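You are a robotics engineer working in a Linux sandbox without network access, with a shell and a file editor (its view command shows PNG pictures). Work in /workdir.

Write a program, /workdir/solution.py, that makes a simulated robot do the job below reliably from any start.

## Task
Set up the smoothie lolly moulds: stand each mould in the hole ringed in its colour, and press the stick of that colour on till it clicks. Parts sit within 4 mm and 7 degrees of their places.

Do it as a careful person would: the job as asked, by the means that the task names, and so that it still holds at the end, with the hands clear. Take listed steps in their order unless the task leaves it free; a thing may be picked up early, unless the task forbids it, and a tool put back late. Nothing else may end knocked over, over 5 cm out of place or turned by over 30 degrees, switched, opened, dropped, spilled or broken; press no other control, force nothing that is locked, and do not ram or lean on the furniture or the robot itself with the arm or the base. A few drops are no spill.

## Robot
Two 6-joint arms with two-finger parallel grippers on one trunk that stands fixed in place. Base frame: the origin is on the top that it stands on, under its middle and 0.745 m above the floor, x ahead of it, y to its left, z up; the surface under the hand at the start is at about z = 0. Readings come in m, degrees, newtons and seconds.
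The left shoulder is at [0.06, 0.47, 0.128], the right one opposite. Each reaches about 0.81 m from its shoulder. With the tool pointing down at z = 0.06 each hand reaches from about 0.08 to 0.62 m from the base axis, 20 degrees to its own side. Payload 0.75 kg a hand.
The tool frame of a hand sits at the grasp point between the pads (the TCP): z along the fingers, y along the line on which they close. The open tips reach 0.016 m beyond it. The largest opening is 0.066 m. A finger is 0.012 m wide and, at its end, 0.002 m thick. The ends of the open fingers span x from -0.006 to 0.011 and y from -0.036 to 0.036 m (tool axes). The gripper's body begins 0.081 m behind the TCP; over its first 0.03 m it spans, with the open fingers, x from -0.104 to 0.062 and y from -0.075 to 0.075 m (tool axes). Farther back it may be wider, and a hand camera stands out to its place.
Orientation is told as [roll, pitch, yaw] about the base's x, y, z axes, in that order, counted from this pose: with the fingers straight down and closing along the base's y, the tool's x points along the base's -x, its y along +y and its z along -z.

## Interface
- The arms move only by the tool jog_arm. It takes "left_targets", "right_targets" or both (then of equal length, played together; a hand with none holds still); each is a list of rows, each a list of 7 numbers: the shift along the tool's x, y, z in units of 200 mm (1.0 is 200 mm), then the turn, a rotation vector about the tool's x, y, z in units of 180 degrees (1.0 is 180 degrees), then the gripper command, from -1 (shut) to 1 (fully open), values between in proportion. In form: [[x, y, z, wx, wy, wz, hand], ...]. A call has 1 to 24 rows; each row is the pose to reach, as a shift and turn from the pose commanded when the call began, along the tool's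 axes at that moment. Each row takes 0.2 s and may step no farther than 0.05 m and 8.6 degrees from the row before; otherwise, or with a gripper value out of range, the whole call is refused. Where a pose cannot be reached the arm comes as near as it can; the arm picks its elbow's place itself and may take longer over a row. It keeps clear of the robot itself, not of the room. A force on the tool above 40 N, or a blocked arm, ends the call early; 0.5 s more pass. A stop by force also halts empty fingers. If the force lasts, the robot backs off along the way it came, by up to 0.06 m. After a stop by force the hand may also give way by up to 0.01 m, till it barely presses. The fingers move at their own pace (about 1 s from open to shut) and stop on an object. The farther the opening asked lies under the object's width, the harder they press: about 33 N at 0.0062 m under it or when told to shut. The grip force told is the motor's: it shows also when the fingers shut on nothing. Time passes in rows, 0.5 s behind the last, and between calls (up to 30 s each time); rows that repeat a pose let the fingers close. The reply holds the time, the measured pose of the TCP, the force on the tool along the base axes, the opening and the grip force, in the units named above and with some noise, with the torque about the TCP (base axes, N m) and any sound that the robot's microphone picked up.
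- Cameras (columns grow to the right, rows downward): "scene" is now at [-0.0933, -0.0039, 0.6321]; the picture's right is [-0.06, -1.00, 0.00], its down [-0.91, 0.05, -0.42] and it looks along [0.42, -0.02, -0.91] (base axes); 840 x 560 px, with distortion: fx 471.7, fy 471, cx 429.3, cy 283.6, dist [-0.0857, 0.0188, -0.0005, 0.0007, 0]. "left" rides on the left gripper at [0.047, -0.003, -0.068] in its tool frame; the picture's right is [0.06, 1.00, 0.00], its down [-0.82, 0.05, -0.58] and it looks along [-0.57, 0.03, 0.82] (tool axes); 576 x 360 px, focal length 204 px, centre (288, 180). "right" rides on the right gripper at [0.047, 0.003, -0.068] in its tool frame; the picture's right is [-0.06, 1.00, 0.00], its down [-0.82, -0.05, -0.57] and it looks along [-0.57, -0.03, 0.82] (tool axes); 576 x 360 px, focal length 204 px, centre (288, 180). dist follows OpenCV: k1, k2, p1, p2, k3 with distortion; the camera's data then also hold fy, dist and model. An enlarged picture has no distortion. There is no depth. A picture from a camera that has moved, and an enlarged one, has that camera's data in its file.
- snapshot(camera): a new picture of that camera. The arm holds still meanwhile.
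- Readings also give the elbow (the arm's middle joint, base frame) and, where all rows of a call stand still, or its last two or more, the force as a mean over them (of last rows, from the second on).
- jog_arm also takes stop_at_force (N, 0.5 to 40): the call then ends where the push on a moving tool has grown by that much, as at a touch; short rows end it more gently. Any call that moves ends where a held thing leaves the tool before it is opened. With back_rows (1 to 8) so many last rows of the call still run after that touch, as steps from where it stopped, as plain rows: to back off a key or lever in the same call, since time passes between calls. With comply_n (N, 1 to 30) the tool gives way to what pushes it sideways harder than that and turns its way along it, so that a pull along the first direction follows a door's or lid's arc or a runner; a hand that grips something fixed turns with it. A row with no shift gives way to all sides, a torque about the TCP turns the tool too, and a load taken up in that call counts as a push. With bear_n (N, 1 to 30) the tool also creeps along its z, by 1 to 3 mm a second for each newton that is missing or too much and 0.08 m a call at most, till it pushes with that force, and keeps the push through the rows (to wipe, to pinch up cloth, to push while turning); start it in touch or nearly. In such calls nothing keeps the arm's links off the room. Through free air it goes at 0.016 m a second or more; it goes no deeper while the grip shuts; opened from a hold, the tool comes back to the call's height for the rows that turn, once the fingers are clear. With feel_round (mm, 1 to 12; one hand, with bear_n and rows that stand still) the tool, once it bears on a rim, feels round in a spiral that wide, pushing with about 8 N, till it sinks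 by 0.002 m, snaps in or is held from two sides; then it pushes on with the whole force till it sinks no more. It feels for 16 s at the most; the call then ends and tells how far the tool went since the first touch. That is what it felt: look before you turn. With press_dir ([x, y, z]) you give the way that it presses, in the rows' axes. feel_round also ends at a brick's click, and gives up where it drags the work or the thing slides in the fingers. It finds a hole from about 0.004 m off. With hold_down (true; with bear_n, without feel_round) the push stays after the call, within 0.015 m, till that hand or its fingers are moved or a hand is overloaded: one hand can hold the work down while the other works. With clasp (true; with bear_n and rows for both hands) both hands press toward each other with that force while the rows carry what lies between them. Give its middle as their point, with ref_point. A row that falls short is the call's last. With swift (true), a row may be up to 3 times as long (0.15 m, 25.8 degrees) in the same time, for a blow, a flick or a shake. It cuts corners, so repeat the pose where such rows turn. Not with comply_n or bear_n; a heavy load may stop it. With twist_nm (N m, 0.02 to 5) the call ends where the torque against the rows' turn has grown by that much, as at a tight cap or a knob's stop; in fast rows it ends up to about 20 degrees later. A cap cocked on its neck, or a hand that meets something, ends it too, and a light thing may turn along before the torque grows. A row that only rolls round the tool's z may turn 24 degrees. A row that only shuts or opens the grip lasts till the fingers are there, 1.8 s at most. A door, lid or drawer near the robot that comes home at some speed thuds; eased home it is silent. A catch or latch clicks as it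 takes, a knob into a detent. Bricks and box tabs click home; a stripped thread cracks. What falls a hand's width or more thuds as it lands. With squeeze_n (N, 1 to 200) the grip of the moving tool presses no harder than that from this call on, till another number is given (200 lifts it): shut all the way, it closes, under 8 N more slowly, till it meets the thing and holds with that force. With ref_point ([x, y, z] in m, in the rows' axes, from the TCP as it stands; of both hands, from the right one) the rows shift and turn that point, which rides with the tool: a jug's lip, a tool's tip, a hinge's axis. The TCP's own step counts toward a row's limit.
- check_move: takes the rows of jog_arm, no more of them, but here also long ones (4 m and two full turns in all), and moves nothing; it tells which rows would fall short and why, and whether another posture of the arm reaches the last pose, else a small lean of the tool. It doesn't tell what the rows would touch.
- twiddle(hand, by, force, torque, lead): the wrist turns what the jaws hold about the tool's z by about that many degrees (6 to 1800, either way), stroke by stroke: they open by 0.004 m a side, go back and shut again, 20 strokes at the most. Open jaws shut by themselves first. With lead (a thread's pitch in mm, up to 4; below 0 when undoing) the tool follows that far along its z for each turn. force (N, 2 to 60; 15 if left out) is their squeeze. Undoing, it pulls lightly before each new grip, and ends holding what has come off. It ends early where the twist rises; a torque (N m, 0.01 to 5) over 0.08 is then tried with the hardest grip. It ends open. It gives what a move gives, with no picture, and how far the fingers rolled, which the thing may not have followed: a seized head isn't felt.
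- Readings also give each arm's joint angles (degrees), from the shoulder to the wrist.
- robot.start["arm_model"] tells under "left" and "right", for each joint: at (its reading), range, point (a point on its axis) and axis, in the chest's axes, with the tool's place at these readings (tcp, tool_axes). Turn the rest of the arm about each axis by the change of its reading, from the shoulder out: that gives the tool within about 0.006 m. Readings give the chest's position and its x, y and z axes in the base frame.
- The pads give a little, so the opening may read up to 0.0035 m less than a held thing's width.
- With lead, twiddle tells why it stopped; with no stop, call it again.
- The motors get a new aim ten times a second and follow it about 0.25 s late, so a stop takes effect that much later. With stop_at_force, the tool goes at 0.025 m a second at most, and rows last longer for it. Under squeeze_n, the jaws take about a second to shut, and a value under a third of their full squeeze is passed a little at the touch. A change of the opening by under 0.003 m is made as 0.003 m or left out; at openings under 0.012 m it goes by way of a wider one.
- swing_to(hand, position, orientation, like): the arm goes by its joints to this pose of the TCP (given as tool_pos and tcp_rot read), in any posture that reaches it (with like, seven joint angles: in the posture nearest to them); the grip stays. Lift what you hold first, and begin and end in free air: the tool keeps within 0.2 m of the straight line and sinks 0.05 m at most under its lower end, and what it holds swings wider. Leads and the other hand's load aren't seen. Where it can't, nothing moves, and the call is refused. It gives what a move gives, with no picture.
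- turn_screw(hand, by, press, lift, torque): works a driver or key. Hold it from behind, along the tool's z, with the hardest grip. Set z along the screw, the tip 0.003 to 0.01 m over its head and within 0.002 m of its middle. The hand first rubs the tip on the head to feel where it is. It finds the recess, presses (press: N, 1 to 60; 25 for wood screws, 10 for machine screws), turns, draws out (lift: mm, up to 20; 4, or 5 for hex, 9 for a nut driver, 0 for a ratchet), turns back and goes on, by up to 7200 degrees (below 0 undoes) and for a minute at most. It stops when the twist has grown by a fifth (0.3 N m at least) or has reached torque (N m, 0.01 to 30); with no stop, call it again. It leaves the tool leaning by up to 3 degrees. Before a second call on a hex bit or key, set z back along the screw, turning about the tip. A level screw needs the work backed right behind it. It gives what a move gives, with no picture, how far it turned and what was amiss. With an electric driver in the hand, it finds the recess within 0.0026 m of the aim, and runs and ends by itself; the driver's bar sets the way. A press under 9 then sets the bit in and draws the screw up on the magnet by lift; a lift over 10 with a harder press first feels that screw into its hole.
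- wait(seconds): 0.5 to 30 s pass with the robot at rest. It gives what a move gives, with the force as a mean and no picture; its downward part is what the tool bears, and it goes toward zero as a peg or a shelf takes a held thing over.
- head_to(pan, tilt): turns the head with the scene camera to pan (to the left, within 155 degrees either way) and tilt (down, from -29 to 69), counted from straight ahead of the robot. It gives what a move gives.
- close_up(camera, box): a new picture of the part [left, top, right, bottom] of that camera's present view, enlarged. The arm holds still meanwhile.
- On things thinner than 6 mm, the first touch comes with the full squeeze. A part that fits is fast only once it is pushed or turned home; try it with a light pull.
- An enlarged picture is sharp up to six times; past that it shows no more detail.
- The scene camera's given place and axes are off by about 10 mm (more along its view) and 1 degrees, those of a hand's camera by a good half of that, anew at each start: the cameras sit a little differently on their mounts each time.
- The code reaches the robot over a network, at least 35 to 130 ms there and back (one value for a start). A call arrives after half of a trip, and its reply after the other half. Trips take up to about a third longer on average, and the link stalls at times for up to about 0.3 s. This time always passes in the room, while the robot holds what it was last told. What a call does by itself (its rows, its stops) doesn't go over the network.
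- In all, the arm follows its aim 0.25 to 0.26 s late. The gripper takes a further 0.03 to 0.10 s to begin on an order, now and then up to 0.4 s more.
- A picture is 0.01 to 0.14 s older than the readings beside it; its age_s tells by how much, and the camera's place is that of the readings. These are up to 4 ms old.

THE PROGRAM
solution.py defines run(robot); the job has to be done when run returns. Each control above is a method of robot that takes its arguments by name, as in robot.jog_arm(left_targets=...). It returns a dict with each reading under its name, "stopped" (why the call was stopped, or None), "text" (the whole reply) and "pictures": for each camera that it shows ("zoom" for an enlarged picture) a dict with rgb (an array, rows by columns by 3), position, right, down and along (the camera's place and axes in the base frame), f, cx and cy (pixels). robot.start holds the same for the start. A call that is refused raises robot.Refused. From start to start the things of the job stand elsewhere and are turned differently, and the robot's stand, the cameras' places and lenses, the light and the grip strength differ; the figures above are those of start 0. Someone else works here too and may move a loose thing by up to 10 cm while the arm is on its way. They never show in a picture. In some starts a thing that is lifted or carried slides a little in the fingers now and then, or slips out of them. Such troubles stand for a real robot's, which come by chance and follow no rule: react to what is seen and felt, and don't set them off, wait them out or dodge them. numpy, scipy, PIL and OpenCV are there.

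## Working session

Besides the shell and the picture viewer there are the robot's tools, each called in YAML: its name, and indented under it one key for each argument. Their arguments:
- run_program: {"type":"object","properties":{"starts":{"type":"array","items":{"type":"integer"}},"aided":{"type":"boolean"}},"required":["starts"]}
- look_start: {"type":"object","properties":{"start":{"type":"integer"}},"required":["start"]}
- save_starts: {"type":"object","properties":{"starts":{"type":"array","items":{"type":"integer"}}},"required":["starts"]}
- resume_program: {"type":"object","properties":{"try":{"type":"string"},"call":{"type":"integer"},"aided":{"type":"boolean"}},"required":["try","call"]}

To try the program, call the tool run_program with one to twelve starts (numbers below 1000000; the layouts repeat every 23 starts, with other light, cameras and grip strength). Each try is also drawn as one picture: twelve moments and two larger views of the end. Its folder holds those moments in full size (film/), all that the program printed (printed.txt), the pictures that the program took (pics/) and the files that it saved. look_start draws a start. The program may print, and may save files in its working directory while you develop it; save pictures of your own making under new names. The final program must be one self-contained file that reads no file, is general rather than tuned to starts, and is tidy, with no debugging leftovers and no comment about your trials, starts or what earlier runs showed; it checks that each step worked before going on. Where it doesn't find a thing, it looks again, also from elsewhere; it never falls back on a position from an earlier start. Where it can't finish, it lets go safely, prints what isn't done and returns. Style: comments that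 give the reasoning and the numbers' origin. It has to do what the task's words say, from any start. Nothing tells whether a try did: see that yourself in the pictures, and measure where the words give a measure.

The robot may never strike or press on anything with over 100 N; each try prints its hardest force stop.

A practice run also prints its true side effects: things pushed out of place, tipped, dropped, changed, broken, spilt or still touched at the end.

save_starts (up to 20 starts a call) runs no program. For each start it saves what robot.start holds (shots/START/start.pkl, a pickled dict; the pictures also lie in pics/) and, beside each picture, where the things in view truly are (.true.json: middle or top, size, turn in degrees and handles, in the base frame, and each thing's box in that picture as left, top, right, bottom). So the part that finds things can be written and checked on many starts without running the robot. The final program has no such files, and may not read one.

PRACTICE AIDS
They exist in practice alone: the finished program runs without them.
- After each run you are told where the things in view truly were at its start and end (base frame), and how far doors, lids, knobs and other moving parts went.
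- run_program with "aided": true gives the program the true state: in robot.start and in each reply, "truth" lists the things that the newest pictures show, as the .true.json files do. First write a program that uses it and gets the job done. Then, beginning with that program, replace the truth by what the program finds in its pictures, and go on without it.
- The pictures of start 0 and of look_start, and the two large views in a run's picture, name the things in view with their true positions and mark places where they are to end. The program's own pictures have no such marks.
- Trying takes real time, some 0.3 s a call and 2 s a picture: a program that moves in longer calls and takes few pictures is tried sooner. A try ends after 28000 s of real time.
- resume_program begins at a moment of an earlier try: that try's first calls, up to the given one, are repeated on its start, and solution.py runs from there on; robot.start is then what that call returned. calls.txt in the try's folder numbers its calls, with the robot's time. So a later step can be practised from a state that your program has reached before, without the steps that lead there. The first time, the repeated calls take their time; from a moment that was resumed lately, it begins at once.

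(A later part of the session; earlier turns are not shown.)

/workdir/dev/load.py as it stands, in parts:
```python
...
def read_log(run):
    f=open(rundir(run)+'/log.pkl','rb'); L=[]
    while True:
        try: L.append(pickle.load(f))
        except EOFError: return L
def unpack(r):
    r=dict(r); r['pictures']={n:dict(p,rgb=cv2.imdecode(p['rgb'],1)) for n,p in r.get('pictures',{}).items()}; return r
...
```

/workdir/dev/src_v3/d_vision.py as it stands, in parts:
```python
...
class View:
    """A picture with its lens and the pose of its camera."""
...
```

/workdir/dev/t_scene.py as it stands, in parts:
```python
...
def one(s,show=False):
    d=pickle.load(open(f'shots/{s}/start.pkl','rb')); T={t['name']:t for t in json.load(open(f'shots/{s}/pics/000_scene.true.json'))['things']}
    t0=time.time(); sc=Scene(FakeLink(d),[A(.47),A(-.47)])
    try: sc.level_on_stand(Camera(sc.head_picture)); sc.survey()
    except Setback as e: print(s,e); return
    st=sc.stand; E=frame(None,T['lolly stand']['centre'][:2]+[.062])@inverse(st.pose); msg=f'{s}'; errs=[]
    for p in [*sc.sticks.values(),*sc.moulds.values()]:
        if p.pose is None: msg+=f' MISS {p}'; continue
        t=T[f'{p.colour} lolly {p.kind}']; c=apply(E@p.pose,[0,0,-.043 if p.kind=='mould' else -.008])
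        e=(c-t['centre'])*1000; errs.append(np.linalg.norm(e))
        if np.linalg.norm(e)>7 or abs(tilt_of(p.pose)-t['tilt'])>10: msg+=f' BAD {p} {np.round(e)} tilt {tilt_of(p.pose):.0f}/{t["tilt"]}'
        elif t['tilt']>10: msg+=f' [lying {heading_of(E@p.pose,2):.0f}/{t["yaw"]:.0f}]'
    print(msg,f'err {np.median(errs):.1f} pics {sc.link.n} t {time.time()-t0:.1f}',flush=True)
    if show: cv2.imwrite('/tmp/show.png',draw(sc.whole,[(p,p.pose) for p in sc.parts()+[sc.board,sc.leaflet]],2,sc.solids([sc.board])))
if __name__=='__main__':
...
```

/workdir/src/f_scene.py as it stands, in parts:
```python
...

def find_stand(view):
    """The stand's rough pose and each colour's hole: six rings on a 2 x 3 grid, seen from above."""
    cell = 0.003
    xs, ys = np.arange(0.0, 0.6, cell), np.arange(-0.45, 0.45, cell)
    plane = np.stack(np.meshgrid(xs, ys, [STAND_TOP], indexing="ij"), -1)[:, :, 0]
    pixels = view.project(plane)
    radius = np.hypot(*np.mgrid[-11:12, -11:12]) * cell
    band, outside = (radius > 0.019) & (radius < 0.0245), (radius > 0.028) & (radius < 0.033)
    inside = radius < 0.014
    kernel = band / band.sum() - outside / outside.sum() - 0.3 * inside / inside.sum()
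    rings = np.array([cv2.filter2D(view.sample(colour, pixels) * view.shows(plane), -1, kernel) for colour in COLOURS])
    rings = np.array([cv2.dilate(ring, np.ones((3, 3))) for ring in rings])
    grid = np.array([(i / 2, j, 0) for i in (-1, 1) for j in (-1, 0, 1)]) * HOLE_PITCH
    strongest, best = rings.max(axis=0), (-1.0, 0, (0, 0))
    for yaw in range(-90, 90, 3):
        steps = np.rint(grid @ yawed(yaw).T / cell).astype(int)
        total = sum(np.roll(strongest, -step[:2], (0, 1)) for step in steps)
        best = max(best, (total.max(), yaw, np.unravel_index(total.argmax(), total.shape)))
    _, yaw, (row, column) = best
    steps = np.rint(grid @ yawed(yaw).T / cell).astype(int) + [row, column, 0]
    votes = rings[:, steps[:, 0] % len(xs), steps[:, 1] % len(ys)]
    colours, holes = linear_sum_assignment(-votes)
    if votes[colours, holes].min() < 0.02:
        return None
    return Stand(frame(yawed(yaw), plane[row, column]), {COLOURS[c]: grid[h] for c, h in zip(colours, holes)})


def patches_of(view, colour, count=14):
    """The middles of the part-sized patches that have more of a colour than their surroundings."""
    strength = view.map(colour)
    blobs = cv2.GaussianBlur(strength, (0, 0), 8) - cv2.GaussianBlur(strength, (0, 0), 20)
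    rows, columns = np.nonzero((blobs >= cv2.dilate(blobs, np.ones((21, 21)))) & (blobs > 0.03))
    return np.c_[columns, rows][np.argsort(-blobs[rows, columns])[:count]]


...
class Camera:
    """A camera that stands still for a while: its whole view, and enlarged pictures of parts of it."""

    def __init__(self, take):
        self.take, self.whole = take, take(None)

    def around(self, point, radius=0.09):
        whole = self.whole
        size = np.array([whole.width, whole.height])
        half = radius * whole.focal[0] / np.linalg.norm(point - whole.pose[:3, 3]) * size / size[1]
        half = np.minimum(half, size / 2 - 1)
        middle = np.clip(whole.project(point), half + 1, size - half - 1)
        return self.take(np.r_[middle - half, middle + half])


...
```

run_program:
  starts: [110,108,114,94,102,104,92,95,97,101,103,106]
  aided: true

```text
start 110: the program ran to its end; ended at 770 s after 521 calls; force stops 0; side effects: none; picture: runs/018_start110/film.png
truly, at the start (base frame, m): red lolly mould middle [0.344, 0.145, 0.055], turned 112.0 degrees; orange lolly mould middle [0.224, 0.431, 0.018], turned 6.0 degrees; yellow lolly mould middle [0.301, 0.232, 0.055], turned -146.0 degrees; green lolly mould middle [0.302, 0.369, 0.055], turned 141.0 degrees; blue lolly mould middle [0.173, 0.277, 0.055], turned 66.0 degrees; purple lolly mould middle [0.441, 0.333, 0.018], turned 64.0 degrees; red lolly stick middle [0.246, -0.185, 0.076], turned -102.0 degrees; orange lolly stick middle [0.321, -0.185, 0.076], turned -79.0 degrees; yellow lolly stick middle [0.171, -0.105, 0.076], turned -86.0 degrees; green lolly stick middle [0.171, -0.185, 0.076], turned -93.0 degrees; blue lolly stick middle [0.246, -0.105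, 0.076], turned -100.0 degrees; purple lolly stick middle [0.321, -0.105, 0.076], turned -77.0 degrees; lolly stand middle [0.226, 0.07, 0.037], turned -90.0 degrees; grey drying board middle [0.246, 0.07, 0.039], turned -90.0 degrees; lolly leaflet middle [0.517, 0.098, 0.133], turned -94.0 degrees
truly, at the end (base frame, m): red lolly mould middle [0.193, 0.138, 0.061], turned 107.0 degrees; orange lolly mould middle [0.192, 0.071, 0.061], turned 135.0 degrees; yellow lolly mould middle [0.192, 0.003, 0.061], turned 108.0 degrees; green lolly mould middle [0.26, 0.137, 0.061], turned 113.0 degrees; blue lolly mould middle [0.26, 0.07, 0.061], turned 63.0 degrees; purple lolly mould middle [0.259, 0.001, 0.061], turned -105.0 degrees; red lolly stick middle [0.193, 0.138, 0.097], turned -90.0 degrees; orange lolly stick middle [0.192, 0.071, 0.097], turned -90.0 degrees; yellow lolly stick middle [0.192, 0.003, 0.097], turned -90.0 degrees; green lolly stick middle [0.26, 0.137, 0.097], turned -90.0 degrees; blue lolly stick middle [0.26, 0.07, 0.097], turned -89.0 degrees; purple lolly stick middle [0.259, 0.001, 0.097], turned -90.0 degrees; green towel middle [0.311, -0.468, 0.021], its own corners [[0.351, -0.557, 0.001], [0.276, -0.555, 0.004], [0.221, -0.526, 0.003], [0.349, -0.392, 0.002]], 21% lying open
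All six moulds stand in their holes, with their sticks clicked on.

start 108: the program ran to its end; ended at 699 s after 488 calls; force stops 0; side effects: none; picture: runs/018_start108/film.png
truly, at the start (base frame, m): red lolly mould middle [0.355, 0.085, 0.055], turned 87.0 degrees; orange lolly mould middle [0.181, 0.391, 0.018], turned -8.0 degrees; yellow lolly mould middle [0.355, 0.004, 0.055], turned -36.0 degrees; green lolly mould middle [0.317, 0.255, 0.055], turned -173.0 degrees; blue lolly mould middle [0.062, 0.194, 0.018], turned 91.0 degrees; purple lolly mould middle [0.39, 0.344, 0.043], turned 92.0 degrees; red lolly stick middle [0.246, -0.235, 0.076], turned -102.0 degrees; orange lolly stick middle [0.321, -0.235, 0.076], turned -79.0 degrees; yellow lolly stick middle [0.171, -0.155, 0.076], turned -86.0 degrees; green lolly stick middle [0.171, -0.235, 0.076], turned -93.0 degrees; blue lolly stick middle [0.246, -0.155, 0.076], turned -100.0 degrees; purple lolly stick middle [0.321, -0.155, 0.076], turned -77.0 degrees; lolly stand middle [0.226, 0.02, 0.037], turned -90.0 degrees; green towel middle [0.311, -0.518, 0.021], its own corners [[0.351, -0.607, 0.001], [0.276, -0.605, 0.004], [0.221, -0.576, 0.003], [0.349, -0.442, 0.002]], 21% lying open; grey drying board middle [0.246, 0.02, 0.039], turned -90.0 degrees; lolly leaflet middle [0.511, 0.0, 0.133], turned -89.0 degrees
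truly, at the end (base frame, m): red lolly mould middle [0.192, 0.089, 0.061], turned 46.0 degrees; orange lolly mould middle [0.192, 0.021, 0.061], turned 43.0 degrees; yellow lolly mould middle [0.192, -0.047, 0.061], turned 40.0 degrees; green lolly mould middle [0.26, 0.089, 0.061], turned 163.0 degrees; blue lolly mould middle [0.261, 0.021, 0.061], turned 135.0 degrees; purple lolly mould middle [0.261, -0.047, 0.061], turned 11.0 degrees; red lolly stick middle [0.192, 0.089, 0.097], turned -90.0 degrees; orange lolly stick middle [0.192, 0.021, 0.097], turned -90.0 degrees; yellow lolly stick middle [0.192, -0.047, 0.097], turned -91.0 degrees; green lolly stick middle [0.26, 0.089, 0.097], turned -90.0 degrees; blue lolly stick middle [0.261, 0.021, 0.097], turned -90.0 degrees; purple lolly stick middle [0.261, -0.047, 0.097], turned -90.0 degrees; green towel middle [0.311, -0.518, 0.021], its own corners [[0.351, -0.607, 0.001], [0.276, -0.605, 0.004], [0.221, -0.576, 0.003], [0.349, -0.442, 0.002]], 21% lying open
All six moulds stand in their holes, with their sticks clicked on.

start 114: the program ran to its end; ended at 665 s after 473 calls; force stops 0; side effects: none; picture: runs/018_start114/film.png
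truly, at the start (base frame, m): red lolly mould middle [0.299, 0.149, 0.055], turned 127.0 degrees; orange lolly mould middle [0.184, 0.204, 0.055], turned 115.0 degrees; yellow lolly mould middle [0.339, 0.065, 0.055], turned 36.0 degrees; green lolly mould middle [0.344, 0.35, 0.018], turned 15.0 degrees; blue lolly mould middle [0.048, 0.17, 0.018], turned -100.0 degrees; purple lolly mould middle [0.295, 0.304, 0.043], turned -150.0 degrees; red lolly stick middle [0.246, -0.285, 0.076], turned -102.0 degrees; orange lolly stick middle [0.321, -0.285, 0.076], turned -79.0 degrees; yellow lolly stick middle [0.171, -0.205, 0.076], turned -86.0 degrees; green lolly stick middle [0.171, -0.285, 0.076], turned -93.0 degrees; blue lolly stick middle [0.246, -0.205, 0.076], turned -100.0 degrees; purple lolly stick middle [0.321, -0.205, 0.076], turned -77.0 degrees; lolly leaflet middle [0.499, 0.01, 0.133], turned -88.0 degrees; lolly stand middle [0.226, -0.03, 0.037], turned -90.0 degrees; grey drying board middle [0.246, -0.03, 0.039], turned -90.0 degrees
truly, at the end (base frame, m): red lolly mould middle [0.192, 0.039, 0.061], turned 34.0 degrees; orange lolly mould middle [0.192, -0.029, 0.061], turned 23.0 degrees; yellow lolly mould middle [0.192, -0.098, 0.061], turned 57.0 degrees; green lolly mould middle [0.26, 0.039, 0.061], turned 43.0 degrees; blue lolly mould middle [0.26, -0.03, 0.061], turned -137.0 degrees; purple lolly mould middle [0.26, -0.097, 0.061], turned 134.0 degrees; red lolly stick middle [0.192, 0.039, 0.097], turned -90.0 degrees; orange lolly stick middle [0.192, -0.029, 0.097], turned -90.0 degrees; yellow lolly stick middle [0.192, -0.098, 0.097], turned -90.0 degrees; green lolly stick middle [0.26, 0.039, 0.097], turned -90.0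 degrees; blue lolly stick middle [0.347, -0.154, 0.039], turned -141.0 degrees; purple lolly stick middle [0.26, -0.097, 0.097], turned -90.0 degrees; green towel middle [0.311, -0.568, 0.021], its own corners [[0.352, -0.656, 0.001], [0.276, -0.655, 0.004], [0.221, -0.626, 0.003], [0.349, -0.492, 0.002]], 21% lying open
simulated slip
simulated slip
Not done: blue stick

start 94: the program ran to its end; ended at 799 s after 573 calls; force stops 0; side effects: none; picture: runs/018_start94/film.png
truly, at the start (base frame, m): red lolly mould middle [0.363, 0.202, 0.055], turned -7.0 degrees; orange lolly mould middle [0.091, 0.256, 0.043], turned -131.0 degrees; yellow lolly mould middle [0.246, 0.2, 0.055], turned -90.0 degrees; green lolly mould middle [0.347, 0.361, 0.043], turned -93.0 degrees; blue lolly mould middle [0.168, 0.2, 0.055], turned -90.0 degrees; purple lolly mould middle [0.273, 0.389, 0.018], turned 168.0 degrees; red lolly stick middle [0.246, -0.235, 0.076], turned -102.0 degrees; orange lolly stick middle [0.321, -0.235, 0.076], turned -79.0 degrees; yellow lolly stick middle [0.171, -0.155, 0.076], turned -86.0 degrees; green lolly stick middle [0.171, -0.235, 0.076], turned -93.0 degrees; blue lolly stick middle [0.246, -0.155, 0.076], turned -100.0 degrees; purple lolly stick middle [0.321, -0.155, 0.076], turned -77.0 degrees; lolly stand middle [0.226, 0.02, 0.037], turned -90.0 degrees; grey drying board middle [0.246, 0.02, 0.039], turned -90.0 degrees; lolly leaflet middle [0.516, 0.019, 0.133], turned -86.0 degrees
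truly, at the end (base frame, m): red lolly mould middle [0.192, 0.088, 0.061], turned -58.0 degrees; orange lolly mould middle [0.192, 0.02, 0.061], turned -114.0 degrees; yellow lolly mould middle [0.192, -0.047, 0.061], turned -177.0 degrees; green lolly mould middle [0.261, 0.088, 0.061], turned -137.0 degrees; blue lolly mould middle [0.26, 0.021, 0.061], turned -87.0 degrees; purple lolly mould middle [0.26, -0.047, 0.061], turned 16.0 degrees; red lolly stick middle [0.192, 0.088, 0.097], turned -89.0 degrees; orange lolly stick middle [0.192, 0.02, 0.097], turned -90.0 degrees; yellow lolly stick middle [0.192, -0.047, 0.097], turned -90.0 degrees; green lolly stick middle [0.26, 0.082, 0.103], turned -80.0 degrees; blue lolly stick middle [0.26, 0.021, 0.097], turned -90.0 degrees; purple lolly stick middle [0.26, -0.047, 0.097], turned -90.0 degrees; green towel middle [0.311, -0.518, 0.021], its own corners [[0.352, -0.606, 0.001], [0.276, -0.605, 0.004], [0.221, -0.576, 0.003], [0.349, -0.442, 0.002]], 21% lying open
simulated slip
simulated slip
Not done: green mould, green stick

start 102: the program ran to its end; ended at 755 s after 481 calls; force stops 0; side effects: none; picture: runs/018_start102/film.png
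truly, at the start (base frame, m): red lolly mould middle [0.412, 0.153, 0.055], turned -144.0 degrees; orange lolly mould middle [0.29, 0.328, 0.043], turned -150.0 degrees; yellow lolly mould middle [0.287, 0.182, 0.055], turned -156.0 degrees; green lolly mould middle [0.4, 0.229, 0.055], turned -157.0 degrees; blue lolly mould middle [0.101, 0.139, 0.018], turned -88.0 degrees; purple lolly mould middle [0.409, 0.323, 0.043], turned -128.0 degrees; red lolly stick middle [0.296, -0.285, 0.076], turned -102.0 degrees; orange lolly stick middle [0.371, -0.285, 0.076], turned -79.0 degrees; yellow lolly stick middle [0.221, -0.205, 0.076], turned -86.0 degrees; green lolly stick middle [0.221, -0.285, 0.076], turned -93.0 degrees; blue lolly stick middle [0.296, -0.205, 0.076], turned -100.0 degrees; purple lolly stick middle [0.371, -0.205, 0.076], turned -77.0 degrees; lolly stand middle [0.276, -0.03, 0.037], turned -90.0 degrees; grey drying board middle [0.296, -0.03, 0.039], turned -90.0 degrees; lolly leaflet middle [0.567, -0.04, 0.133], turned -89.0 degrees; green towel middle [0.361, -0.568, 0.021], its own corners [[0.402, -0.656, 0.001], [0.326, -0.655, 0.004], [0.271, -0.626, 0.003], [0.399, -0.492, 0.002]], 21% lying open
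truly, at the end (base frame, m): red lolly mould middle [0.242, 0.038, 0.061], turned -144.0 degrees; orange lolly mould middle [0.242, -0.029, 0.061], turned -162.0 degrees; yellow lolly mould middle [0.242, -0.098, 0.061], turned 159.0 degrees; green lolly mould middle [0.31, 0.038, 0.061], turned 174.0 degrees; blue lolly mould middle [0.31, -0.03, 0.061], turned 1.0 degrees; purple lolly mould middle [0.311, -0.098, 0.061], turned -175.0 degrees; red lolly stick middle [0.242, 0.038, 0.097], turned -90.0 degrees; orange lolly stick middle [0.242, -0.029, 0.097], turned -90.0 degrees; yellow lolly stick middle [0.242, -0.098, 0.097], turned -90.0 degrees; green lolly stick middle [0.31, 0.038, 0.097], turned -91.0 degrees; blue lolly stick middle [0.31, -0.03, 0.097], turned -90.0 degrees; purple lolly stick middle [0.311, -0.098, 0.097], turned -90.0 degrees; green towel middle [0.361, -0.568, 0.021], its own corners [[0.402, -0.656, 0.001], [0.326, -0.655, 0.004], [0.271, -0.626, 0.003], [0.399, -0.492, 0.002]], 21% lying open
simulated slip
simulated slip
All six moulds stand in their holes, with their sticks clicked on.

start 104: the program ran to its end; ended at 628 s after 424 calls; force stops 0; side effects: none; picture: runs/018_start104/film.png
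truly, at the start (base frame, m): red lolly mould middle [0.41, 0.001, 0.055], turned 145.0 degrees; orange lolly mould middle [0.146, 0.198, 0.043], turned -179.0 degrees; yellow lolly mould middle [0.391, -0.137, 0.055], turned -141.0 degrees; green lolly mould middle [0.418, 0.213, 0.055], turned -4.0 degrees; blue lolly mould middle [0.275, 0.129, 0.055], turned -115.0 degrees; purple lolly mould middle [0.33, 0.293, 0.018], turned -10.0 degrees; red lolly stick middle [0.296, -0.335, 0.076], turned -102.0 degrees; orange lolly stick middle [0.371, -0.335, 0.076], turned -79.0 degrees; yellow lolly stick middle [0.221, -0.255, 0.076], turned -86.0 degrees; green lolly stick middle [0.221, -0.335, 0.076], turned -93.0 degrees; blue lolly stick middle [0.296, -0.255, 0.076], turned -100.0 degrees; purple lolly stick middle [0.371, -0.255, 0.076], turned -77.0 degrees; lolly stand middle [0.276, -0.08, 0.037], turned -90.0 degrees; grey drying board middle [0.296, -0.08, 0.039], turned -90.0 degrees; lolly leaflet middle [0.574, -0.061, 0.133], turned -88.0 degrees; green towel middle [0.361, -0.618, 0.021], its own corners [[0.401, -0.707, 0.001], [0.326, -0.705, 0.004], [0.271, -0.676, 0.003], [0.399, -0.542, 0.002]], 21% lying open
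truly, at the end (base frame, m): red lolly mould middle [0.243, -0.012, 0.061], turned 154.0 degrees; orange lolly mould middle [0.242, -0.08, 0.061], turned -179.0 degrees; yellow lolly mould middle [0.242, -0.148, 0.061], turned -144.0 degrees; green lolly mould middle [0.31, -0.011, 0.061], turned -40.0 degrees; blue lolly mould middle [0.31, -0.08, 0.061], turned 105.0 degrees; purple lolly mould middle [0.311, -0.147, 0.061], turned -164.0 degrees; red lolly stick middle [0.298, -0.214, 0.05], turned -90.0 degrees; orange lolly stick middle [0.242, -0.08, 0.097], turned -90.0 degrees; yellow lolly stick middle [0.242, -0.148, 0.097], turned -90.0 degrees; green lolly stick middle [0.31, -0.011, 0.097], turned -90.0 degrees; blue lolly stick middle [0.31, -0.08, 0.097], turned -90.0 degrees; purple lolly stick middle [0.311, -0.147, 0.097], turned -89.0 degrees; green towel middle [0.361, -0.618, 0.021], its own corners [[0.401, -0.707, 0.001], [0.326, -0.705, 0.004], [0.271, -0.676, 0.003], [0.399, -0.542, 0.002]], 21% lying open
simulated slip
simulated slip
Not done: red stick

start 92: the program ran to its end; ended at 536 s after 390 calls; force stops 0; side effects: none; picture: runs/018_start92/film.png
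truly, at the start (base frame, m): red lolly mould middle [0.281, 0.194, 0.055], turned 123.0 degrees; orange lolly mould middle [0.097, 0.244, 0.043], turned -5.0 degrees; yellow lolly mould middle [0.34, -0.022, 0.055], turned -28.0 degrees; green lolly mould middle [0.402, 0.276, 0.043], turned 3.0 degrees; blue lolly mould middle [0.199, 0.234, 0.055], turned 123.0 degrees; purple lolly mould middle [0.288, 0.347, 0.043], turned -69.0 degrees; red lolly stick middle [0.246, -0.235, 0.076], turned -102.0 degrees; orange lolly stick middle [0.321, -0.235, 0.076], turned -79.0 degrees; yellow lolly stick middle [0.171, -0.155, 0.076], turned -86.0 degrees; green lolly stick middle [0.171, -0.235, 0.076], turned -93.0 degrees; blue lolly stick middle [0.246, -0.155, 0.076], turned -100.0 degrees; purple lolly stick middle [0.321, -0.155, 0.076], turned -77.0 degrees; lolly stand middle [0.226, 0.02, 0.037], turned -90.0 degrees; grey drying board middle [0.246, 0.02, 0.039], turned -90.0 degrees; lolly leaflet middle [0.514, -0.007, 0.133], turned -90.0 degrees; green towel middle [0.311, -0.518, 0.021], its own corners [[0.352, -0.606, 0.001], [0.276, -0.605, 0.004], [0.221, -0.576, 0.003], [0.349, -0.442, 0.002]], 21% lying open
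truly, at the end (base frame, m): red lolly mould middle [0.193, 0.088, 0.061], turned 75.0 degrees; orange lolly mould middle [0.191, 0.019, 0.061], turned 47.0 degrees; yellow lolly mould middle [0.192, -0.047, 0.061], turned 4.0 degrees; green lolly mould middle [0.26, 0.089, 0.061], turned -30.0 degrees; blue lolly mould middle [0.261, 0.021, 0.061], turned 126.0 degrees; purple lolly mould middle [0.26, -0.049, 0.061], turned -113.0 degrees; red lolly stick middle [0.246, -0.235, 0.076], turned -102.0 degrees; orange lolly stick middle [0.321, -0.235, 0.076], turned -79.0 degrees; yellow lolly stick middle [0.171, -0.155, 0.076], turned -86.0 degrees; green lolly stick middle [0.26, 0.089, 0.097], turned -91.0 degrees; blue lolly stick middle [0.261, 0.02, 0.097], turned -90.0 degrees; purple lolly stick middle [0.358, -0.013, 0.038], turned 11.0 degrees; grey drying board middle [0.246, 0.02, 0.039], turned -90.0 degrees; lolly leaflet middle [0.514, -0.007, 0.133], turned -90.0 degrees; lolly stand middle [0.226, 0.02, 0.037], turned -90.0 degrees; green towel middle [0.311, -0.518, 0.021], its own corners [[0.352, -0.606, 0.001], [0.276, -0.605, 0.004], [0.221, -0.576, 0.003], [0.349, -0.442, 0.002]], 21% lying open
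simulated slip
simulated slip
the purple stick is not where it was expected
the purple stick is not where it was expected
the purple stick is not where it was expected
  dbg("SETBACK", setback)
    ~~~^^^^^^^^^^^^^^^^^^^^
  File "solution.py", line 2010, in dbg
    if STATE["sb"].count(str(args[1])) >= 4 or len(STATE["sb"]) > 12: raise RuntimeError("dev stop: " + str(args[1]))
                                                                      ^^^^^^^^^^^^^^^^^^^^^^^^^^^^^^^^^^^^^^^^^^^^^^^
RuntimeError: dev stop: the purple stick is not where it was expected

start 95: the program ran to its end; ended at 689 s after 496 calls; force stops 0; side effects: none; picture: runs/018_start95/film.png
truly, at the start (base frame, m): red lolly mould middle [0.337, 0.023, 0.055], turned 110.0 degrees; orange lolly mould middle [0.152, 0.326, 0.055], turned -119.0 degrees; yellow lolly mould middle [0.232, 0.169, 0.055], turned 78.0 degrees; green lolly mould middle [0.276, 0.3, 0.055], turned -173.0 degrees; blue lolly mould middle [0.135, 0.206, 0.055], turned 118.0 degrees; purple lolly mould middle [0.322, 0.37, 0.043], turned -171.0 degrees; red lolly stick middle [0.246, -0.235, 0.076], turned -102.0 degrees; orange lolly stick middle [0.321, -0.235, 0.076], turned -79.0 degrees; yellow lolly stick middle [0.171, -0.155, 0.076], turned -86.0 degrees; green lolly stick middle [0.171, -0.235, 0.076], turned -93.0 degrees; blue lolly stick middle [0.246, -0.155, 0.076], turned -100.0 degrees; purple lolly stick middle [0.321, -0.155, 0.076], turned -77.0 degrees; lolly leaflet middle [0.497, 0.079, 0.133], turned -89.0 degrees; lolly stand middle [0.226, 0.02, 0.037], turned -90.0 degrees; grey drying board middle [0.246, 0.02, 0.039], turned -90.0 degrees; green towel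 middle [0.311, -0.518, 0.021], its own corners [[0.352, -0.606, 0.001], [0.276, -0.605, 0.004], [0.221, -0.576, 0.003], [0.349, -0.442, 0.002]], 21% lying open
truly, at the end (base frame, m): red lolly mould middle [0.192, 0.088, 0.061], turned 68.0 degrees; orange lolly mould middle [0.192, 0.021, 0.061], turned 159.0 degrees; yellow lolly mould middle [0.192, -0.047, 0.061], turned -3.0 degrees; green lolly mould middle [0.26, 0.088, 0.061], turned 30.0 degrees; blue lolly mould middle [0.26, 0.021, 0.061], turned 164.0 degrees; purple lolly mould middle [0.26, -0.048, 0.061], turned 139.0 degrees; red lolly stick middle [0.192, 0.088, 0.097], turned -89.0 degrees; orange lolly stick middle [0.192, 0.021, 0.097], turned -90.0 degrees; yellow lolly stick middle [0.192, -0.047, 0.097], turned -90.0 degrees; green lolly stick middle [0.26, 0.088, 0.097], turned -90.0 degrees; blue lolly stick middle [0.26, 0.021, 0.097], turned -90.0 degrees; purple lolly stick middle [0.26, -0.048, 0.097], turned -90.0 degrees; green towel middle [0.311, -0.518, 0.021], its own corners [[0.352, -0.606, 0.001], [0.276, -0.605, 0.004], [0.221, -0.576, 0.003], [0.349, -0.442, 0.002]], 21% lying open
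simulated slip
simulated slip
the blue stick does not sit right in the fingers
All six moulds stand in their holes, with their sticks clicked on.

start 97: the program ran to its end; ended at 863 s after 592 calls; force stops 1, the hardest at 44 N; side effects: none; picture: runs/018_start97/film.png
truly, at the start (base frame, m): red lolly mould middle [0.325, 0.217, 0.055], turned -93.0 degrees; orange lolly mould middle [0.122, 0.264, 0.055], turned -67.0 degrees; yellow lolly mould middle [0.257, 0.168, 0.055], turned -155.0 degrees; green lolly mould middle [0.359, 0.297, 0.055], turned -89.0 degrees; blue lolly mould middle [0.168, 0.2, 0.055], turned -90.0 degrees; purple lolly mould middle [0.287, 0.287, 0.055], turned 151.0 degrees; red lolly stick middle [0.246, -0.235, 0.076], turned -102.0 degrees; orange lolly stick middle [0.321, -0.235, 0.076], turned -79.0 degrees; yellow lolly stick middle [0.171, -0.155, 0.076], turned -86.0 degrees; green lolly stick middle [0.171, -0.235, 0.076], turned -93.0 degrees; blue lolly stick middle [0.246, -0.155, 0.076], turned -100.0 degrees; purple lolly stick middle [0.321, -0.155, 0.076], turned -77.0 degrees; lolly stand middle [0.226, 0.02, 0.037], turned -90.0 degrees; lolly leaflet middle [0.497, 0.009, 0.133], turned -91.0 degrees; grey drying board middle [0.246, 0.02, 0.039], turned -90.0 degrees
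truly, at the end (base frame, m): red lolly mould middle [0.193, 0.089, 0.061], turned -45.0 degrees; orange lolly mould middle [0.192, 0.019, 0.061], turned -108.0 degrees; yellow lolly mould middle [0.193, -0.048, 0.061], turned 116.0 degrees; green lolly mould middle [0.261, 0.089, 0.061], turned -132.0 degrees; blue lolly mould middle [0.26, 0.02, 0.061], turned -90.0 degrees; purple lolly mould middle [0.26, -0.048, 0.061], turned 117.0 degrees; red lolly stick middle [0.193, 0.089, 0.097], turned -89.0 degrees; orange lolly stick middle [0.192, 0.019, 0.097], turned 90.0 degrees; yellow lolly stick middle [0.193, -0.048, 0.097], turned -90.0 degrees; green lolly stick middle [0.261, 0.089, 0.097], turned -91.0 degrees; blue lolly stick middle [0.26, 0.02, 0.097], turned -90.0 degrees; purple lolly stick middle [0.26, -0.048, 0.097], turned -90.0 degrees; green towel middle [0.311, -0.518, 0.021], its own corners [[0.352, -0.606, 0.001], [0.276, -0.605, 0.004], [0.221, -0.576, 0.003], [0.349, -0.443, 0.002]], 21% lying open
simulated slip
simulated slip
the orange stick does not sit right in the fingers
the right arm was stopped: stopped in row 13 (right hand): the force on the tool passed its limit at 44 N (the readings are from after the stop); the commanded pose is now the measured one
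All six moulds stand in their holes, with their sticks clicked on.

start 101: the program ran to its end; ended at 22 s after 14 calls; force stops 0; side effects: none; picture: runs/018_start101/film.png
truly, at the start (base frame, m): red lolly mould middle [0.393, 0.067, 0.055], turned -141.0 degrees; orange lolly mould middle [0.144, 0.205, 0.043], turned -7.0 degrees; yellow lolly mould middle [0.296, 0.15, 0.055], turned -90.0 degrees; green lolly mould middle [0.455, 0.271, 0.043], turned -46.0 degrees; blue lolly mould middle [0.224, 0.173, 0.055], turned -154.0 degrees; purple lolly mould middle [0.388, 0.232, 0.055], turned 81.0 degrees; red lolly stick middle [0.296, -0.285, 0.076], turned -102.0 degrees; orange lolly stick middle [0.371, -0.285, 0.076], turned -79.0 degrees; yellow lolly stick middle [0.221, -0.205, 0.076], turned -86.0 degrees; green lolly stick middle [0.221, -0.285, 0.076], turned -93.0 degrees; blue lolly stick middle [0.296, -0.205, 0.076], turned -100.0 degrees; purple lolly stick middle [0.371, -0.205, 0.076], turned -77.0 degrees; lolly stand middle [0.276, -0.03, 0.037], turned -90.0 degrees; grey drying board middle [0.296, -0.03, 0.039], turned -90.0 degrees; lolly leaflet middle [0.561, -0.046, 0.133], turned -91.0 degrees; green towel middle [0.361, -0.568, 0.021], its own corners [[0.401, -0.657, 0.001], [0.326, -0.655, 0.004], [0.271, -0.626, 0.003], [0.399, -0.492, 0.002]], 21% lying open
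truly, at the end (base frame, m): red lolly mould middle [0.393, 0.067, 0.055], turned -141.0 degrees; orange lolly mould middle [0.144, 0.205, 0.043], turned -7.0 degrees; yellow lolly mould middle [0.296, 0.15, 0.055], turned -90.0 degrees; green lolly mould middle [0.455, 0.271, 0.043], turned -46.0 degrees; blue lolly mould middle [0.224, 0.173, 0.055], turned -154.0 degrees; purple lolly mould middle [0.388, 0.232, 0.055], turned 81.0 degrees; red lolly stick middle [0.296, -0.285, 0.076], turned -102.0 degrees; orange lolly stick middle [0.371, -0.285, 0.076], turned -79.0 degrees; yellow lolly stick middle [0.221, -0.205, 0.076], turned -86.0 degrees; green lolly stick middle [0.221, -0.285, 0.076], turned -93.0 degrees; blue lolly stick middle [0.296, -0.205, 0.076], turned -100.0 degrees; purple lolly stick middle [0.371, -0.205, 0.076], turned -77.0 degrees; green towel middle [0.361, -0.568, 0.021], its own corners [[0.401, -0.657, 0.001], [0.326, -0.655, 0.004], [0.271, -0.626, 0.003], [0.399, -0.492, 0.002]], 21% lying open
Not done: purple mould, blue mould, green mould, yellow mould, orange mould, red mould, purple stick, blue stick, green stick, yellow stick, orange stick, red stick

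start 103: the program ran to its end; ended at 944 s after 589 calls; force stops 3, the hardest at 51 N; side effects: none; picture: runs/018_start103/film.png
truly, at the start (base frame, m): red lolly mould middle [0.383, -0.113, 0.055], turned 6.0 degrees; orange lolly mould middle [0.124, 0.108, 0.043], turned -115.0 degrees; yellow lolly mould middle [0.311, 0.072, 0.055], turned -121.0 degrees; green lolly mould middle [0.415, 0.176, 0.055], turned 171.0 degrees; blue lolly mould middle [0.199, 0.046, 0.055], turned 95.0 degrees; purple lolly mould middle [0.331, 0.174, 0.055], turned -69.0 degrees; red lolly stick middle [0.296, -0.385, 0.076], turned -102.0 degrees; orange lolly stick middle [0.371, -0.385, 0.076], turned -79.0 degrees; yellow lolly stick middle [0.221, -0.305, 0.076], turned -86.0 degrees; green lolly stick middle [0.221, -0.385, 0.076], turned -93.0 degrees; blue lolly stick middle [0.296, -0.305, 0.076], turned -100.0 degrees; purple lolly stick middle [0.371, -0.305, 0.076], turned -77.0 degrees; green towel middle [0.361, -0.668, 0.021], its own corners [[0.402, -0.756, 0.001], [0.326, -0.755, 0.004], [0.271, -0.726, 0.003], [0.399, -0.592, 0.002]], 21% lying open
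truly, at the end (base frame, m): red lolly mould middle [0.242, -0.062, 0.061], turned -3.0 degrees; orange lolly mould middle [0.243, -0.13, 0.061], turned -53.0 degrees; yellow lolly mould middle [0.242, -0.199, 0.061], turned -128.0 degrees; green lolly mould middle [0.31, -0.061, 0.061], turned 155.0 degrees; blue lolly mould middle [0.311, -0.129, 0.061], turned 17.0 degrees; purple lolly mould middle [0.31, -0.197, 0.061], turned 167.0 degrees; red lolly stick middle [0.236, 0.078, 0.039], turned -95.0 degrees; orange lolly stick middle [0.379, -0.387, 0.076], turned -90.0 degrees; yellow lolly stick middle [0.222, -0.305, 0.076], turned -86.0 degrees; green lolly stick middle [0.31, -0.061, 0.097], turned -90.0 degrees; blue lolly stick middle [0.311, -0.129, 0.097], turned -90.0 degrees; purple lolly stick middle [0.339, -0.37, 0.104], turned -1.0 degrees; green towel middle [0.361, -0.668, 0.021], its own corners [[0.402, -0.756, 0.001], [0.326, -0.755, 0.004], [0.271, -0.726, 0.003], [0.399, -0.592, 0.002]], 21% lying open; grey drying board middle [0.297, -0.13, 0.039], turned -90.0 degrees; lolly stand middle [0.277, -0.13, 0.037], turned -90.0 degrees
simulated slip
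simulated slip
the purple stick is not where it was expected
the purple stick is not where it was expected
the purple stick is not where it was expected
the right arm was stopped: stopped in row 5 (right hand): the force on the tool passed its limit at 47 N (the readings are from after the stop); the commanded pose is now the measured one
the right arm was stopped: stopped in row 5 (right hand): the force on the tool passed its limit at 45 N (the readings are from after the stop); the commanded pose is now the measured one
the red stick cannot be set down there as it sits in the fingers
the right arm was stopped: stopped in row 10 (right hand): the force on the tool passed its limit at 51 N (the readings are from after the stop); the commanded pose is now the measured one
ile "solution.py", line 41, in turn_vector
    return Rotation.from_matrix(rot).as_rotvec()
           ~~~~~~~~~~~~~~~~~~~~^^^^^
  File "scipy/spatial/transform/_rotation.pyx", line 1143, in scipy.spatial.transform._rotation.Rotation.from_matrix
ValueError: Non-positive determinant (left-handed or null coordinate frame) in rotation matrix 0: [[18.  -0.3  0.3]
 [-0.3  0.  -0. ]
 [ 0.3 -0.   0. ]].

start 106: the program ran to its end; ended at 605 s after 447 calls; force stops 0; side effects: none; picture: runs/018_start106/film.png
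truly, at the start (base frame, m): red lolly mould middle [0.284, 0.157, 0.055], turned 165.0 degrees; orange lolly mould middle [0.156, 0.295, 0.043], turned -165.0 degrees; yellow lolly mould middle [0.35, -0.021, 0.055], turned -31.0 degrees; green lolly mould middle [0.395, 0.291, 0.043], turned 145.0 degrees; blue lolly mould middle [0.171, 0.17, 0.055], turned 22.0 degrees; purple lolly mould middle [0.305, 0.309, 0.043], turned -151.0 degrees; red lolly stick middle [0.246, -0.285, 0.076], turned -102.0 degrees; orange lolly stick middle [0.321, -0.285, 0.076], turned -79.0 degrees; yellow lolly stick middle [0.171, -0.205, 0.076], turned -86.0 degrees; green lolly stick middle [0.171, -0.285, 0.076], turned -93.0 degrees; blue lolly stick middle [0.246, -0.205, 0.076], turned -100.0 degrees; purple lolly stick middle [0.321, -0.205, 0.076], turned -77.0 degrees; lolly stand middle [0.226, -0.03, 0.037], turned -90.0 degrees; grey drying board middle [0.246, -0.03, 0.039], turned -90.0 degrees; lolly leaflet middle [0.516, -0.037, 0.133], turned -94.0 degrees
truly, at the end (base frame, m): red lolly mould middle [0.193, 0.039, 0.061], turned 75.0 degrees; orange lolly mould middle [0.192, -0.03, 0.061], turned -164.0 degrees; yellow lolly mould middle [0.192, -0.097, 0.061], turned 4.0 degrees; green lolly mould middle [0.261, 0.039, 0.061], turned 109.0 degrees; blue lolly mould middle [0.26, -0.029, 0.061], turned 39.0 degrees; purple lolly mould middle [0.259, -0.099, 0.061], turned 146.0 degrees; red lolly stick middle [0.193, 0.039, 0.097], turned -90.0 degrees; orange lolly stick middle [0.192, -0.03, 0.097], turned -91.0 degrees; yellow lolly stick middle [0.192, -0.098, 0.097], turned -90.0 degrees; green lolly stick middle [0.261, 0.039, 0.097], turned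 -90.0 degrees; blue lolly stick middle [0.26, -0.029, 0.097], turned -90.0 degrees; purple lolly stick middle [0.295, -0.146, 0.065], turned -72.0 degrees; green towel middle [0.311, -0.568, 0.021], its own corners [[0.351, -0.657, 0.001], [0.276, -0.655, 0.004], [0.221, -0.626, 0.003], [0.349, -0.492, 0.002]], 21% lying open
simulated slip
the red mould does not sit right in the fingers
simulated slip
Not done: purple stick
```

```bash
cd /workdir; cat runs/018_start101/calls.txt | cut -c1-100; for s in 114 94 102 104 92 95 97 103 106; do echo == $s; grep -E "DROPPED" runs/018_start$s/dbg.txt | sed "s/'name': //; s/'size[^]]*\],//" | cut -c1-220; done; grep -A30 Traceback runs/018_start103/dbg.txt | grep -E "line [0-9]+, in"
```

```text
1 4.7 s jog_arm
2 7.8 s jog_arm
3 7.9 s snapshot
4 9.6 s head_to
5 9.8 s snapshot
6 11.9 s head_to
7 12.1 s snapshot
8 13.8 s head_to
9 13.9 s snapshot
10 16.1 s head_to
11 16.3 s snapshot
12 19.4 s head_to
13 19.5 s snapshot
14 22.0 s head_to
== 114
[133 p54] DROPPED green-mould [330.9 256.7 188.9] h-63/l29.1 {'green lolly mould', 'centre': [0.285, 0.191, 0.03],  'yaw': 115.0, 'tilt': 85, 'foot_top_z': [0.0, 0.059]}
[338 p106] DROPPED blue-stick [ 244.7 -117.1  213. ] h88/l-0.7 {'blue lolly stick', 'centre': [0.347, -0.154, 0.039],  'yaw': -141.0, 'tilt': 114, 'foot_top_z': [-0.005, 0.083]}
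== 94
[90 p38] DROPPED purple-mould [276.1  46.  288.2] h-118/l48.1 {'purple lolly mould', 'centre': [0.378, 0.015, 0.028],  'yaw': 114.0, 'tilt': 91, 'foot_top_z': [0.002, 0.055]}
[306 p96] DROPPED green-stick [252.2  83.4 202.7] h-269/l23.0 {'green lolly stick', 'centre': [0.26, 0.081, 0.103],  'yaw': -80.0, 'tilt': 2, 'foot_top_z': [0.049, 0.157]}
== 102
[199 p67] DROPPED orange-mould [280.2 121.1 183.4] h-70/l11.2 {'orange lolly mould', 'centre': [0.322, 0.137, 0.03],  'yaw': 126.0, 'tilt': 85, 'foot_top_z': [0.0, 0.059]}
[405 p124] DROPPED orange-stick [ 374.7 -281.6  158.3] h-253/l-0.7 {'orange lolly stick', 'centre': [0.372, -0.284, 0.076],  'yaw': -79.0, 'tilt': 0, 'foot_top_z': [0.023, 0.129]}
== 104
[94 p43] DROPPED blue-mould [289.9  88.8 170.2] h-59/l23.2 {'blue lolly mould', 'centre': [0.303, 0.098, 0.03],  'yaw': -65.0, 'tilt': 85, 'foot_top_z': [0.0, 0.059]}
[346 p108] DROPPED red-stick [ 290.9 -179.7  213.2] h85/l-1.1 {'red lolly stick', 'centre': [0.297, -0.214, 0.05],  'yaw': -93.0, 'tilt': 50, 'foot_top_z': [-0.006, 0.106]}
== 92
[138 p54] DROPPED yellow-mould [344.6 -10.7 101. ] h61/l11.5 {'yellow lolly mould', 'centre': [0.338, -0.023, 0.055],  'yaw': -29.0, 'tilt': 0, 'foot_top_z': [0.012, 0.099]}
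[315 p104] DROPPED purple-stick [ 307.4 -101.7  202.5] h-260/l-0.6 {'purple lolly stick', 'centre': [0.358, -0.013, 0.038],  'yaw': 11.0, 'tilt': 107, 'foot_top_z': [-0.01, 0.087]}
== 95
[124 p49] DROPPED green-mould [274.3 140.2 158.6] h-66/l-0.9 {'green lolly mould', 'centre': [0.304, 0.182, 0.03],  'yaw': -172.0, 'tilt': 85, 'foot_top_z': [0.0, 0.059]}
[310 p97] DROPPED blue-stick [ 249.5 -142.2  141.9] h84/l11.9 {'blue lolly stick', 'centre': [0.246, -0.156, 0.077],  'yaw': -96.0, 'tilt': 1, 'foot_top_z': [0.023, 0.13]}
== 97
[227 p67] DROPPED red-mould [280.7 179.6 171.6] h-60/l11.4 {'red lolly mould', 'centre': [0.26, 0.2, 0.03],  'yaw': 144.0, 'tilt': 85, 'foot_top_z': [-0.004, 0.063]}
[401 p114] DROPPED orange-stick [ 316.4 -195.   180.1] h-259/l31.7 {'orange lolly stick', 'centre': [0.307, -0.202, 0.13],  'yaw': -80.0, 'tilt': 1, 'foot_top_z': [0.077, 0.184]}
== 103
[180 p61] DROPPED orange-mould [ 238.  -129.4  152.3] h-93/l23.0 {'orange lolly mould', 'centre': [0.236, -0.122, 0.105],  'yaw': -61.0, 'tilt': 6, 'foot_top_z': [0.06, 0.151]}
[345 p105] DROPPED purple-stick [ 369.1 -298.6  201.7] h-253/l-0.3 {'purple lolly stick', 'centre': [0.331, -0.37, 0.104],  'yaw': -8.0, 'tilt': 108, 'foot_top_z': [0.054, 0.153]}
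== 106
[211 p67] DROPPED red-mould [215.1  48.7 162.3] h-123/l10.8 {'red lolly mould', 'centre': [0.215, 0.052, 0.106],  'yaw': 103.0, 'tilt': 6, 'foot_top_z': [0.06, 0.152]}
[331 p103] DROPPED purple-stick [ 295.2 -146.6  200.1] h-262/l-0.7 {'purple lolly stick', 'centre': [0.295, -0.145, 0.065],  'yaw': -72.0, 'tilt': 1, 'foot_top_z': [0.012, 0.118]}
  File "solution.py", line 2043, in run
  File "solution.py", line 1958, in run
  File "solution.py", line 1937, in work
  File "solution.py", line 1257, in survey
  File "solution.py", line 1095, in track_stand
  File "solution.py", line 1993, in fit
  File "solution.py", line 658, in fit
  File "solution.py", line 41, in turn_vector
  File "scipy/spatial/transform/_rotation.pyx", line 1143, in scipy.spatial.transform._rotation.Rotation.from_matrix
```

View /workdir/runs/018_start101/pics/003_scene.png

```text
The path /workdir/runs/018_start101/pics/003_scene.png does not exist. Please provide a valid path.
```

```bash
cd /workdir/dev; cat > s101.py <<'E'
from load import *
import load,inspect
L=read_log('18_101'); ims=[]
src=open('/workdir/src/f_scene.py').read(); a=src.index('def find_stand'); b=src.index('def patches_of')
exec(src[a:b].replace("    if votes[colours","    print(yaw,plane[row,column],np.round(votes[colours,holes],3).tolist(),holes)\n    if votes[colours"))
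for n in (3,5,7,9):
    v=View(unpack(L[n][2])['pictures']['scene']); find_stand(v)
    if n==3: cv2.imwrite('/tmp/show.png',cv2.resize(unpack(L[n][2])['pictures']['scene']['rgb'][:,:,::-1],None,fx=2,fy=2,interpolation=cv2.INTER_CUBIC))
E
python3 s101.py
```

```text
0 [0.3 0.1 0.1] [0.0, 0.20900000631809235, 0.4269999861717224, -0.009999999776482582, 0.007000000216066837, 0.27799999713897705] [4 2 3 1 5 0]
81 [ 0.5 -0.2  0.1] [0.35600000619888306, 0.16899999976158142, 0.0, 0.17599999904632568, 0.10300000011920929, 0.0] [2 3 5 1 4 0]
0 [ 0.3 -0.   0.1] [0.04100000113248825, 0.15600000321865082, 0.6019999980926514, 0.10899999737739563, 0.0, 0.4790000021457672] [3 4 5 1 0 2]
0 [ 0.3 -0.1  0.1] [0.07199999690055847, 0.10000000149011612, 0.46000000834465027, 0.07599999755620956, 0.0, 0.3449999988079071] [3 4 5 1 0 2]
```

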